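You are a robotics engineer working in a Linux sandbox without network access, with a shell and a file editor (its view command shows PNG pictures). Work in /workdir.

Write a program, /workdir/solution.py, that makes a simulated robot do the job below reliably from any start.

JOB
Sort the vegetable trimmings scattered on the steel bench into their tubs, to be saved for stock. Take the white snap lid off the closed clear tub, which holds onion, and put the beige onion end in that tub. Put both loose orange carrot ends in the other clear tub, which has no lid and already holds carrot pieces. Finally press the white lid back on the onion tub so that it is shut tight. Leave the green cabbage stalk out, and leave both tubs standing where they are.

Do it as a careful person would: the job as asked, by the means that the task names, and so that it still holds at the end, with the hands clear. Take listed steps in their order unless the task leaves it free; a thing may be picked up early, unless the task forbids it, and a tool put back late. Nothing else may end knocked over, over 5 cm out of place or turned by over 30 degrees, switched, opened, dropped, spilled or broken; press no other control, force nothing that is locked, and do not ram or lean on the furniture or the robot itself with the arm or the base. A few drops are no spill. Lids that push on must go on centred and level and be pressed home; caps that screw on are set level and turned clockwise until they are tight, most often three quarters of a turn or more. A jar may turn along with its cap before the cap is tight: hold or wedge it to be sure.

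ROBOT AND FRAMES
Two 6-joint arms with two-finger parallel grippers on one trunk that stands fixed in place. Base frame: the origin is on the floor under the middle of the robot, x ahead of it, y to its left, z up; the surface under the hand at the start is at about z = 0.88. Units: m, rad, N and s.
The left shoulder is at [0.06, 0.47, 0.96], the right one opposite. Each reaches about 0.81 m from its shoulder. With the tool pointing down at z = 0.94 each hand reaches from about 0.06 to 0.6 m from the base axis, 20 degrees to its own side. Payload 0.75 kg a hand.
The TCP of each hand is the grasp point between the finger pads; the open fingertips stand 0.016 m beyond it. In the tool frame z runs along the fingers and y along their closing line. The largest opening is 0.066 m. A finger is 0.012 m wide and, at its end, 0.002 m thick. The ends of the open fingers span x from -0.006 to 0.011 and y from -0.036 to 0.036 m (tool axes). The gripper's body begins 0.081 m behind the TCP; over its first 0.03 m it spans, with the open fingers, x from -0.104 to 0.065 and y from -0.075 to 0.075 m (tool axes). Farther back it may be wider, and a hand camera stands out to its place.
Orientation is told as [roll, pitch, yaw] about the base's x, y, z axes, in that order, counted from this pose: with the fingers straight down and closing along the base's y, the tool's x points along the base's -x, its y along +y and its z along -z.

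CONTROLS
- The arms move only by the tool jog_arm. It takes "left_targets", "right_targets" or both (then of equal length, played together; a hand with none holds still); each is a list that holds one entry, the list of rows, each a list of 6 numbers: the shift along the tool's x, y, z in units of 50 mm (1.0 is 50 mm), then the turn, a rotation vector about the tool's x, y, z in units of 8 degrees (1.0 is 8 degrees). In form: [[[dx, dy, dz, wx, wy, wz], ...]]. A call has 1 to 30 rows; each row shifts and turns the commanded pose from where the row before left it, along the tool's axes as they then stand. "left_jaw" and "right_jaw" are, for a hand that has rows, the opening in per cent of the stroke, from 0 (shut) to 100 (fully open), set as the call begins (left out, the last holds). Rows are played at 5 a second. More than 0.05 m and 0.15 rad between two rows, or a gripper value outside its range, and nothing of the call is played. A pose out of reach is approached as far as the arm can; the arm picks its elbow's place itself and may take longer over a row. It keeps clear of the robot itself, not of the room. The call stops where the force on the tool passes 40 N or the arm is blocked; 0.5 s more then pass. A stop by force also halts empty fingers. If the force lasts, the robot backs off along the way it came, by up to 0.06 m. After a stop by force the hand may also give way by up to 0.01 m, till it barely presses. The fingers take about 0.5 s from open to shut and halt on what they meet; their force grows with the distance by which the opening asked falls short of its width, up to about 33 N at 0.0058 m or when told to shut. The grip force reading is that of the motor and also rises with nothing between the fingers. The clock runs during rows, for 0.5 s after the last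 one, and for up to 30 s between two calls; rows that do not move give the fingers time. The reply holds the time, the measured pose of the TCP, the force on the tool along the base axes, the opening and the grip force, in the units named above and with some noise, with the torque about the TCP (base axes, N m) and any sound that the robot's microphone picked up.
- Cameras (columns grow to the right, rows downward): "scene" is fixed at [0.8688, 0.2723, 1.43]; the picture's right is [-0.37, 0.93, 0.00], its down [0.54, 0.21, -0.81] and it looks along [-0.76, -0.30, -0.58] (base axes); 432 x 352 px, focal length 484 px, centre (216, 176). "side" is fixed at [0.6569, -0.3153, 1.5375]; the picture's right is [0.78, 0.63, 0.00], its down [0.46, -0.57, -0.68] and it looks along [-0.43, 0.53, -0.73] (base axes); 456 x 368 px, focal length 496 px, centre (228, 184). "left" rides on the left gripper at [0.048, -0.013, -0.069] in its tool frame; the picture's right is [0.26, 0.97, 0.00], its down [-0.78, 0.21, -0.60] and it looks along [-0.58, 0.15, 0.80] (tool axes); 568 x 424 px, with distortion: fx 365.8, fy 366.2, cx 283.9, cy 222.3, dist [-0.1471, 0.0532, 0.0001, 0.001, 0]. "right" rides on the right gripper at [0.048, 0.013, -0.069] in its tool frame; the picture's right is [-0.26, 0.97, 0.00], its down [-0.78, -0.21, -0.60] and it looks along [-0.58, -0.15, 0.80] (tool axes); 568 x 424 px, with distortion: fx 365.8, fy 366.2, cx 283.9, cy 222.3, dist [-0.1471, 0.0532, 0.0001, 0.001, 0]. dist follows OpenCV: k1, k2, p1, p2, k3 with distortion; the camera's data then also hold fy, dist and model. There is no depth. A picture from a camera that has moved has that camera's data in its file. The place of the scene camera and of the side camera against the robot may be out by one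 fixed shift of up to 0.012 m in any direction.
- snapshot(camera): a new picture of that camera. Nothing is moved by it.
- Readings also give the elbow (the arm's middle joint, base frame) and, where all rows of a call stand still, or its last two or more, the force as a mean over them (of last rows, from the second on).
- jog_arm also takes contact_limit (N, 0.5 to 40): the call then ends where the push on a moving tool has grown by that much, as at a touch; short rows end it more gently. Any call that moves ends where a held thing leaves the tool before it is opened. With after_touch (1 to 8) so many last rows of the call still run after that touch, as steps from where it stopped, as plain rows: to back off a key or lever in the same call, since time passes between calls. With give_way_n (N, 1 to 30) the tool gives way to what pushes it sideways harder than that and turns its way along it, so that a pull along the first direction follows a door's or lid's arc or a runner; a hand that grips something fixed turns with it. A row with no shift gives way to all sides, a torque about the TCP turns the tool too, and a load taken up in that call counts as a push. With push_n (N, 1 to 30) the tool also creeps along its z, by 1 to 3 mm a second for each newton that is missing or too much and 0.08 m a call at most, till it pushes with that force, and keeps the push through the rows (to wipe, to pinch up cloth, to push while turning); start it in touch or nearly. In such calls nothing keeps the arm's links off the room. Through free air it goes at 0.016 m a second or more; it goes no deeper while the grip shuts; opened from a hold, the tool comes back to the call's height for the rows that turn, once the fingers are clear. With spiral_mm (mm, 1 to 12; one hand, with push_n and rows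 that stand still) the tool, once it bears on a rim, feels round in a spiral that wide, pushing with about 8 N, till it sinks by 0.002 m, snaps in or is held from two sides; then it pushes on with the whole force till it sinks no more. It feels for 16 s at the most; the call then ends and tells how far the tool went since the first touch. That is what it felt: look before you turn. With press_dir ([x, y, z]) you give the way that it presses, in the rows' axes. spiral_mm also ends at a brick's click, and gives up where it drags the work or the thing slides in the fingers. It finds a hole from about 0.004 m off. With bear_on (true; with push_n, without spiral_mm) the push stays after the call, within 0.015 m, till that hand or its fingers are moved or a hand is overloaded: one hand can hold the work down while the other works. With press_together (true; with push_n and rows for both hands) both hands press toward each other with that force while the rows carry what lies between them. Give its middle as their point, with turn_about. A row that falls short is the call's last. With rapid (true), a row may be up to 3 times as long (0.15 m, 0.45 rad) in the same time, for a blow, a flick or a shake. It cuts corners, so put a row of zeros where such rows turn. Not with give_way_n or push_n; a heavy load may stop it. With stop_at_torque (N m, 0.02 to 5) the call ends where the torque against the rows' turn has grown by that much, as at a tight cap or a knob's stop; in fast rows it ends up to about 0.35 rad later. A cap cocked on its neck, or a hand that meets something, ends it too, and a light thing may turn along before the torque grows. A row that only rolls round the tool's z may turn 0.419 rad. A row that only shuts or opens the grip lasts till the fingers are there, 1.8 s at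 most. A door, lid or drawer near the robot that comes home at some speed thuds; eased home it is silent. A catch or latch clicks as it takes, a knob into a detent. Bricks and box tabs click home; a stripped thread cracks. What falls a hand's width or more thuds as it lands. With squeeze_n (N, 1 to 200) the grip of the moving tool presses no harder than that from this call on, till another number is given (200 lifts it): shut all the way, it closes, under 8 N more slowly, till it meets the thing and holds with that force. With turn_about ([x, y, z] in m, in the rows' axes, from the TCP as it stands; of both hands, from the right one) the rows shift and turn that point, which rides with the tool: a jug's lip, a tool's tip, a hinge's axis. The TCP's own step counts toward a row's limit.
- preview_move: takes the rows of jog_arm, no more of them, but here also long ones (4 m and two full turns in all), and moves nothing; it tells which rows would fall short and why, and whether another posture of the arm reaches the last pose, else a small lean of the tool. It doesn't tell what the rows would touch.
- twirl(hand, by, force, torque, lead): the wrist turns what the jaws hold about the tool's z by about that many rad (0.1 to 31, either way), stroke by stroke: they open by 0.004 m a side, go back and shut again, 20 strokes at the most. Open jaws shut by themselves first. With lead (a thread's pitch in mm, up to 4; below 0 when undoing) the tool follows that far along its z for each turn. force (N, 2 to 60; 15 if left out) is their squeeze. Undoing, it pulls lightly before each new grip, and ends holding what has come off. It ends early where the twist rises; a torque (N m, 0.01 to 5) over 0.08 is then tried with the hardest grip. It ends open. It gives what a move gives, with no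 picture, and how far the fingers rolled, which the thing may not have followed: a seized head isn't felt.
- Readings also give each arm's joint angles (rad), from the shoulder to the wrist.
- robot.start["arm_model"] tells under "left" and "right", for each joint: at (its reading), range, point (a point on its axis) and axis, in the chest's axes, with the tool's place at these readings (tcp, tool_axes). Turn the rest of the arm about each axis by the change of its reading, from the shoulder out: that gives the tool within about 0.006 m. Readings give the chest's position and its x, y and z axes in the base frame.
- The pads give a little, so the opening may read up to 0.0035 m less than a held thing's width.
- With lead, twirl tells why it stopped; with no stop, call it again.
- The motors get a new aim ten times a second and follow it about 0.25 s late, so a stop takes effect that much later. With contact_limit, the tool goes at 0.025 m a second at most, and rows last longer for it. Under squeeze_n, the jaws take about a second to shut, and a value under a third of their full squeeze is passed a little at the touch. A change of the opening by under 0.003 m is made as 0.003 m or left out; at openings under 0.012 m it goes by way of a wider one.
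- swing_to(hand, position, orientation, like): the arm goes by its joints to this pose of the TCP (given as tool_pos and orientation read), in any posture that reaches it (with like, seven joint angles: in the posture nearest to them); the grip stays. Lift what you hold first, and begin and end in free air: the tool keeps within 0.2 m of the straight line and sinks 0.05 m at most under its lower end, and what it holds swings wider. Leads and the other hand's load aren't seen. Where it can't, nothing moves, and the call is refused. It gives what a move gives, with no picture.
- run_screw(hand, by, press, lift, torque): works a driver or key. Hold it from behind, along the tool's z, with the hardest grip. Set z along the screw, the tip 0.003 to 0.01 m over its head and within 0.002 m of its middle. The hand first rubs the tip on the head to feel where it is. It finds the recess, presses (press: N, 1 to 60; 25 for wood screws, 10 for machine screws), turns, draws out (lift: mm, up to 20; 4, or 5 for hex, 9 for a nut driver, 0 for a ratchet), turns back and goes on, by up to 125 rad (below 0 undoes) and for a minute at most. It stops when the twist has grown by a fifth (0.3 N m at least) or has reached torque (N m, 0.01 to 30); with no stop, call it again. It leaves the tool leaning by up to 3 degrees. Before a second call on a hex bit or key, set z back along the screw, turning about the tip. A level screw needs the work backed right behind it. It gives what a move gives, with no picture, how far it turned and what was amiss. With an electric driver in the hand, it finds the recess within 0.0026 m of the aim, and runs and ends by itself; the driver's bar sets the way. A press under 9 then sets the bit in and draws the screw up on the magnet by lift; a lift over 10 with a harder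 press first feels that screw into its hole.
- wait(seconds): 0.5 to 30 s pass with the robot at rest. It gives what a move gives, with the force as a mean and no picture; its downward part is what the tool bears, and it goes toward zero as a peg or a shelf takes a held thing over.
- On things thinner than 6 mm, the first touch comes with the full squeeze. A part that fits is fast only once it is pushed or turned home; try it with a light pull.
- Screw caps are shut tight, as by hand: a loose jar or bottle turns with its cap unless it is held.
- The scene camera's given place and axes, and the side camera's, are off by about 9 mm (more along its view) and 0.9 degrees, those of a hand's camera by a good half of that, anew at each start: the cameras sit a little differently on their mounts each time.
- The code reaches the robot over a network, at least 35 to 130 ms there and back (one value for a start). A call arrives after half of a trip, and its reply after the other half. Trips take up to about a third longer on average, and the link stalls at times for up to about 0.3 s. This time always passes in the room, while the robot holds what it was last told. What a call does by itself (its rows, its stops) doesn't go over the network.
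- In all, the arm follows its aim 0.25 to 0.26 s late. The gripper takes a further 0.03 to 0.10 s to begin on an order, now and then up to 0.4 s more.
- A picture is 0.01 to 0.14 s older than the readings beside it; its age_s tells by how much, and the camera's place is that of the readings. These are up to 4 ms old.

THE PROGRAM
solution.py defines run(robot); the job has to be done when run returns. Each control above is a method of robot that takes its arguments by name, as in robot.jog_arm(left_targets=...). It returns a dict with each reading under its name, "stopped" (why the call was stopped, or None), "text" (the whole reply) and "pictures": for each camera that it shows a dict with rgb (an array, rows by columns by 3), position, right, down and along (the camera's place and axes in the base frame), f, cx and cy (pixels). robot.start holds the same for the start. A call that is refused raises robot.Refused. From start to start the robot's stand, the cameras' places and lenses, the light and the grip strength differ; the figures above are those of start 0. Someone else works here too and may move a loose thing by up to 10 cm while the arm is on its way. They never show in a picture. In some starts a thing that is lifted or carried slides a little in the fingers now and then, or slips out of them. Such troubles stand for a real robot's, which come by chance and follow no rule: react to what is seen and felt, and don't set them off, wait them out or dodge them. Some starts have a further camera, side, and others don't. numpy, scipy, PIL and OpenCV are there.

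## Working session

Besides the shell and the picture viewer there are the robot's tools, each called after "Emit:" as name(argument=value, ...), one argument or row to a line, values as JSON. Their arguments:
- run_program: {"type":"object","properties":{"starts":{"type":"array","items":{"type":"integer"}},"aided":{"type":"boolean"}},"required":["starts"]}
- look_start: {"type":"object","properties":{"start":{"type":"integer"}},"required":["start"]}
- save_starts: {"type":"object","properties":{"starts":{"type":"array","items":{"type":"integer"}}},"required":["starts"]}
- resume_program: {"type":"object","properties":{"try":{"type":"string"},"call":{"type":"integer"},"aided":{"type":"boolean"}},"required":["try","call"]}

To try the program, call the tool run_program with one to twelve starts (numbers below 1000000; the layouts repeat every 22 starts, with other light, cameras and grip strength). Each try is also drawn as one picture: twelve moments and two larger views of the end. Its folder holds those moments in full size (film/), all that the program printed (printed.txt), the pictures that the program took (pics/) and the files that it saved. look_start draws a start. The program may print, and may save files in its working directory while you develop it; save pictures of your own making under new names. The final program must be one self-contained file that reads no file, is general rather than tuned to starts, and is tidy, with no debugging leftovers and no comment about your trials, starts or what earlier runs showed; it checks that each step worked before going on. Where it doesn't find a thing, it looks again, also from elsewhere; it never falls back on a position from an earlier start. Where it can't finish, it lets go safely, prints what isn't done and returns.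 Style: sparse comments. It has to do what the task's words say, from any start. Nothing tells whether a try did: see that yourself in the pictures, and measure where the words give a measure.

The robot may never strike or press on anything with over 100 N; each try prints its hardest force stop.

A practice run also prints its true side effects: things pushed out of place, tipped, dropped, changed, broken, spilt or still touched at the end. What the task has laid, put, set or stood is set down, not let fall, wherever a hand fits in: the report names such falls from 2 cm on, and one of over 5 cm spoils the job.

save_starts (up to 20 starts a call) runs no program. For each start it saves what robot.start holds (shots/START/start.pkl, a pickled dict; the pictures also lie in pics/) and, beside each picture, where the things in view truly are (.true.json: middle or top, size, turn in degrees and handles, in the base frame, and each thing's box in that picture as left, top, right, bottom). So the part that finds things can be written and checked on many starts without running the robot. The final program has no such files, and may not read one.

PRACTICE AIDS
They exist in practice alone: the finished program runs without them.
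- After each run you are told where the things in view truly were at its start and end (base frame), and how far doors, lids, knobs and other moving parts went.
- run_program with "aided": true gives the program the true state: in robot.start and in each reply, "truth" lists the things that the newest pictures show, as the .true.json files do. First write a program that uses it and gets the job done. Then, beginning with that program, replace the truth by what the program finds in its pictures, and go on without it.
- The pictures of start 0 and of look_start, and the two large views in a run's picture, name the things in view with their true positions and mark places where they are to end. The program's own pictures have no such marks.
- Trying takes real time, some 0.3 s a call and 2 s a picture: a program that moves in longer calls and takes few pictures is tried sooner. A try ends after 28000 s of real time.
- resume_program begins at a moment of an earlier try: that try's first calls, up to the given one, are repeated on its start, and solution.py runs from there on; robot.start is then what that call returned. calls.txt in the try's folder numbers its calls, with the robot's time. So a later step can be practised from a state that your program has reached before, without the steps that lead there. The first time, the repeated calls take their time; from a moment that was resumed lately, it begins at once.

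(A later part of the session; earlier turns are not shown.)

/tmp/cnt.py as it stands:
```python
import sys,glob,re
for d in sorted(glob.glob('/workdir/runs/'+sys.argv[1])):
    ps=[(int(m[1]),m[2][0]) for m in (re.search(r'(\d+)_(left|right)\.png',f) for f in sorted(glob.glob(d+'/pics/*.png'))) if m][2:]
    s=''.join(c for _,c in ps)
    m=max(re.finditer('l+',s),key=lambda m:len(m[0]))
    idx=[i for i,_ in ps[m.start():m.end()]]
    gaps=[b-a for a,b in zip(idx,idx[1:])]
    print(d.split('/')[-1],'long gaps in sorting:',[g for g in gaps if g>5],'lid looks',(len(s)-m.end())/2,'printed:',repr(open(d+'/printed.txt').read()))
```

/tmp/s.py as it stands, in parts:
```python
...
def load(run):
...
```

```bash
cd /workdir && python3 - <<'E'
import pickle,numpy as np
log=pickle.load(open('/workdir/runs/051_start9999/log.pkl','rb'))
names={}
import re
for l in open('/workdir/runs/051_start9999/trace.txt'):
    m=re.match(r'#(\d+) (\S+)',l)
    if m: names[int(m[1])]=m[2]
out=[]
for i,(n,a,r) in enumerate(log):
    for s in('left','right'):
        if s+'_contact_force' in r and a.get(s+'_targets'): out.append((round(float(np.linalg.norm(r[s+'_contact_force'])),1),i,s,names.get(i)))
for o in sorted(out)[::-1][:8]: print(o)
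def L(d):
    r=[l.split() for l in open('/workdir/runs/'+d+'/calls.txt')]
    t=[float(x[1]) for x in r]
    return [(x[0],round(b-a,1),x[3][0]) for x,a,b in zip(r,[0]+t,t)]
for d in('050_start9999','051_start9999'):
    print(d,' '.join(f'{n}:{dt}' if k=='j' else '|' for n,dt,k in L(d)[:32]))
print(' '.join(f'{n}:{dt}' if k=='j' else '|' for n,dt,k in L('051_start9999')[30:]))
E
```

```text
(28.5, 81, 'left', 'travel<hover_over<put<sort')
(25.4, 194, 'right', 'move<shift<press_lid<shut_tub')
(22.9, 190, 'right', 'press<press_lid<shut_tub<do')
(22.8, 15, 'right', 'travel<look_at<around<calibrate_on')
(22.5, 99, 'left', 'travel<pick<sort<do')
(21.9, 164, 'right', 'travel<look_at<around<<genexpr>')
(21.7, 185, 'right', 'travel<press_lid<shut_tub<do')
(21.5, 166, 'right', 'travel<look_at<around<<genexpr>')
050_start9999 1:2.0 2:2.2 | 4:4.0 | 6:3.6 | 8:5.0 | 10:3.5 11:2.9 | 13:4.1 | 15:7.6 | 17:3.8 18:3.2 | 20:3.0 | 22:2.6 | 24:1.8 25:3.1 | 27:2.4 | 29:2.2 | 31:2.6 32:2.7
051_start9999 1:2.0 2:2.2 | 4:3.8 | 6:3.3 | 8:4.9 | 10:3.5 11:2.9 | 13:4.0 | 15:7.6 | 17:3.7 18:3.2 | 20:2.9 | 22:2.9 | 24:1.9 25:3.3 | 27:2.4 | 29:2.2 | 31:2.6 32:2.6
31:2.6 32:2.6 | 34:2.4 | 36:2.3 | 38:2.7 39:2.4 40:1.5 | | 43:3.7 44:1.3 45:1.2 46:1.4 47:1.3 48:3.1 49:1.4 | | | 53:2.2 54:1.4 55:1.1 56:1.2 57:1.2 58:1.3 59:1.2 60:1.3 61:1.2 62:2.0 63:1.5 64:2.0 65:2.1 66:2.2 67:3.5 68:3.8 | 70:1.8 | 72:2.5 | 74:4.1 | 76:2.5 77:1.3 78:1.4 79:3.7 80:2.4 81:6.2 | 83:1.7 84:1.4 85:1.8 86:1.1 | 88:1.9 89:2.9 | 91:2.9 | 93:2.4 | 95:2.9 | 97:4.0 | 99:3.6 | 101:2.3 102:1.4 103:1.4 104:3.5 105:2.4 106:6.0 | 108:1.8 109:1.3 110:1.4 111:1.5 | 113:1.8 114:2.9 | 116:2.8 | 118:2.5 | 120:3.1 | 122:4.1 | 124:3.0 | 126:2.4 127:1.3 128:1.4 129:3.7 130:2.4 131:6.3 | 133:1.7 134:1.4 135:1.7 136:1.2 | 138:1.9 139:3.0 | 141:3.0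 | 143:2.4 | 145:2.8 | 147:3.7 | 149:3.5 | 151:2.1 | 153:2.3 | 155:2.2 | 157:2.1 158:1.4 159:1.1 | 161:2.3 | 163:2.6 164:2.5 | 166:3.2 | 168:3.4 169:2.6 170:1.9 171:1.2 172:1.3 173:1.8 174:1.4 175:3.7 176:1.2 177:1.4 178:2.4 | 180:2.7 181:1.2 | 183:3.6 | 185:3.8 186:1.0 187:1.4 188:1.1 189:1.0 190:1.1 191:1.0 192:1.0 193:1.7 194:1.2 195:1.5 | 197:3.9 | | 200:0.9 201:3.2
```

```bash
cd /workdir && cat > solution.py <<'E'
def run(robot):
    print(robot.start['stopped'])
    print('\n'.join(l for l in robot.start['text'].split('\n') if 'force' in l or 'heard' in l or 'tool_pos' in l))
E
```

```text
(no output)
```

Emit:
resume_program(
  try="050_start9999",
  call=183,
)

```text
start 9999: the program ran to its end; ended at 322 s after 0 calls; force stops 1, the hardest at 40 N; side effects: onion tub/cap is still touched; picture: runs/052_start9999/film.png
truly, at the start (base frame, m): food tub middle [0.4, 0.03, 0.921], turned 90.0 degrees; onion end middle [0.299, 0.109, 0.89], turned 90.0 degrees; carrot end middle [0.302, 0.203, 0.889], turned 91.0 degrees; food tub middle [0.4, 0.29, 0.921], turned 90.0 degrees; carrot end middle [0.405, 0.16, 0.888], turned 91.0 degrees; old carrot piece middle [0.387, 0.288, 0.892], turned 101.0 degrees; food tub lid middle [0.4, 0.03, 0.961], turned 90.0 degrees; old carrot piece middle [0.419, 0.296, 0.893], turned 101.0 degrees; cabbage stalk middle [0.321, 0.41, 0.89], turned 90.0 degrees; peeled onion half middle [0.374, 0.03, 0.895], turned 90.0 degrees; peeled onion half middle [0.413, 0.052, 0.895], turned 90.0 degrees; table spoon middle [0.573, 0.3, 0.885], turned -179.0 degrees; fork middle [0.577, 0.255, 0.885], turned 178.0 degrees; table spoon middle [0.571, 0.39, 0.885], turned -177.0 degrees; ramekin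 middle [0.36, -0.11, 0.9], turned 90.0 degrees; fork middle [0.587, 0.345, 0.885], turned -177.0 degrees
truly, at the end (base frame, m): food tub middle [0.404, 0.026, 0.921], turned 90.0 degrees; onion end middle [0.406, 0.016, 0.911], turned 104.0 degrees; carrot end middle [0.405, 0.268, 0.902], turned 73.0 degrees; food tub middle [0.4, 0.29, 0.921], turned 90.0 degrees; carrot end middle [0.403, 0.311, 0.894], turned 106.0 degrees; food tub lid middle [0.404, 0.026, 0.961], turned 91.0 degrees; peeled onion half middle [0.378, 0.027, 0.895], turned 91.0 degrees; peeled onion half middle [0.415, 0.05, 0.895], turned 90.0 degrees; ramekin middle [0.36, -0.11, 0.9], turned 90.0 degrees; cabbage stalk middle [0.321, 0.41, 0.89], turned 90.0 degrees; old carrot piece middle [0.383, 0.287, 0.892], turned 106.0 degrees; old carrot piece middle [0.427, 0.293, 0.893], turned 88.0 degrees; fork middle [0.577, 0.255, 0.885], turned 178.0 degrees; water glass middle [0.675, 0.172, 0.938], turned 90.0 degrees; dinner plate middle [0.6, -0.21, 0.892], turned 90.0 degrees; table spoon middle [0.573, 0.3, 0.885], turned -179.0 degrees
stopped in row 2 (right hand): the force on the tool passed its limit at 40 N (the readings are from after the stop); the commanded pose is now the measured one
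left_tool_pos: [0.2938, 0.3871, 1.1644]
left_contact_force: [1.0, -1.1, 1.7]
left_grip_force: 0.1
right_tool_pos: [0.3964, 0.0219, 0.9835]
right_contact_force: [0.0, 1.7, -0.1]
right_grip_force: 0.8
heard: snap
stopped in row 2 (right hand): the force on the tool passed its limit at 40 N (the readings are from after the stop); the commanded pose is now the measured one
```

```bash
cd /workdir && cp /tmp/final_c.py solution.py; cat $(ls -d runs/052*)/printed.txt
```

```text
stopped in row 2 (right hand): the force on the tool passed its limit at 40 N (the readings are from after the stop); the commanded pose is now the measured one
left_tool_pos: [0.2938, 0.3871, 1.1644]
left_contact_force: [1.0, -1.1, 1.7]
left_grip_force: 0.1
right_tool_pos: [0.3964, 0.0219, 0.9835]
right_contact_force: [0.0, 1.7, -0.1]
right_grip_force: 0.8
heard: snap
stopped in row 2 (right hand): the force on the tool passed its limit at 40 N (the readings are from after the stop); the commanded pose is now the measured one
```

```bash
cd /workdir && cmp solution.py runs/050_start9999/solution.py && cmp solution.py runs/049_start222/solution.py && echo identical; grep -n -E "open\(|pickle|truth|imwrite|np\.load|print\(" solution.py
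```

```text
identical
1177:                print('While letting go:', why)
1185:        print('Stopped:', why)
1188:        print('Not done:', step)
```

Emit:
run_program(
  starts=[314159],
)

```text
start 314159: the program ran to its end; ended at 313 s after 182 calls; force stops 0; side effects: none; picture: runs/053_start314159/film.png
truly, at the start (base frame, m): food tub middle [0.45, -0.02, 0.921], turned 90.0 degrees; onion end middle [0.349, 0.059, 0.89], turned 90.0 degrees; carrot end middle [0.352, 0.153, 0.889], turned 91.0 degrees; food tub middle [0.45, 0.24, 0.921], turned 90.0 degrees; carrot end middle [0.455, 0.11, 0.888], turned 91.0 degrees; food tub lid middle [0.45, -0.02, 0.961], turned 90.0 degrees; old carrot piece middle [0.437, 0.238, 0.892], turned 101.0 degrees; ramekin middle [0.41, -0.16, 0.9], turned 90.0 degrees; peeled onion half middle [0.424, -0.02, 0.895], turned 90.0 degrees; old carrot piece middle [0.469, 0.246, 0.893], turned 101.0 degrees; cabbage stalk middle [0.371, 0.36, 0.89], turned 90.0 degrees; peeled onion half middle [0.463, 0.002, 0.895], turned 90.0 degrees; table spoon middle [0.623, 0.25, 0.885], turned -179.0 degrees; fork middle [0.627, 0.205, 0.885], turned 178.0 degrees; table spoon middle [0.621, 0.34, 0.885], turned -177.0 degrees; fork middle [0.637, 0.295, 0.885], turned -177.0 degrees
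truly, at the end (base frame, m): food tub middle [0.451, -0.023, 0.921], turned 90.0 degrees; onion end middle [0.454, -0.029, 0.91], turned 148.0 degrees; carrot end middle [0.437, 0.266, 0.904], turned 44.0 degrees; food tub middle [0.449, 0.241, 0.921], turned 90.0 degrees; carrot end middle [0.45, 0.242, 0.896], turned 125.0 degrees; cabbage stalk middle [0.371, 0.36, 0.89], turned 90.0 degrees; old carrot piece middle [0.423, 0.234, 0.892], turned 101.0 degrees; old carrot piece middle [0.477, 0.252, 0.893], turned 105.0 degrees; ramekin middle [0.41, -0.16, 0.9], turned 90.0 degrees; sponge middle [0.59, 0.44, 0.896]; table spoon middle [0.621, 0.34, 0.885], turned -177.0 degrees; table spoon middle [0.623, 0.25, 0.885], turned -179.0 degrees; fork middle [0.637, 0.295, 0.885], turned -177.0 degrees; food tub lid middle [0.451, -0.023, 0.961], turned 95.0 degrees; fork middle [0.627, 0.205, 0.885], turned 178.0 degrees
```

```bash
cd /workdir && python3 /tmp/cnt.py '053*'; cmp solution.py /tmp/final_c.py && echo "final in place"
```

```text
053_start314159 long gaps in sorting: [22, 9, 8, 9, 8, 9, 7] lid looks 3.0 printed: ''
final in place
```

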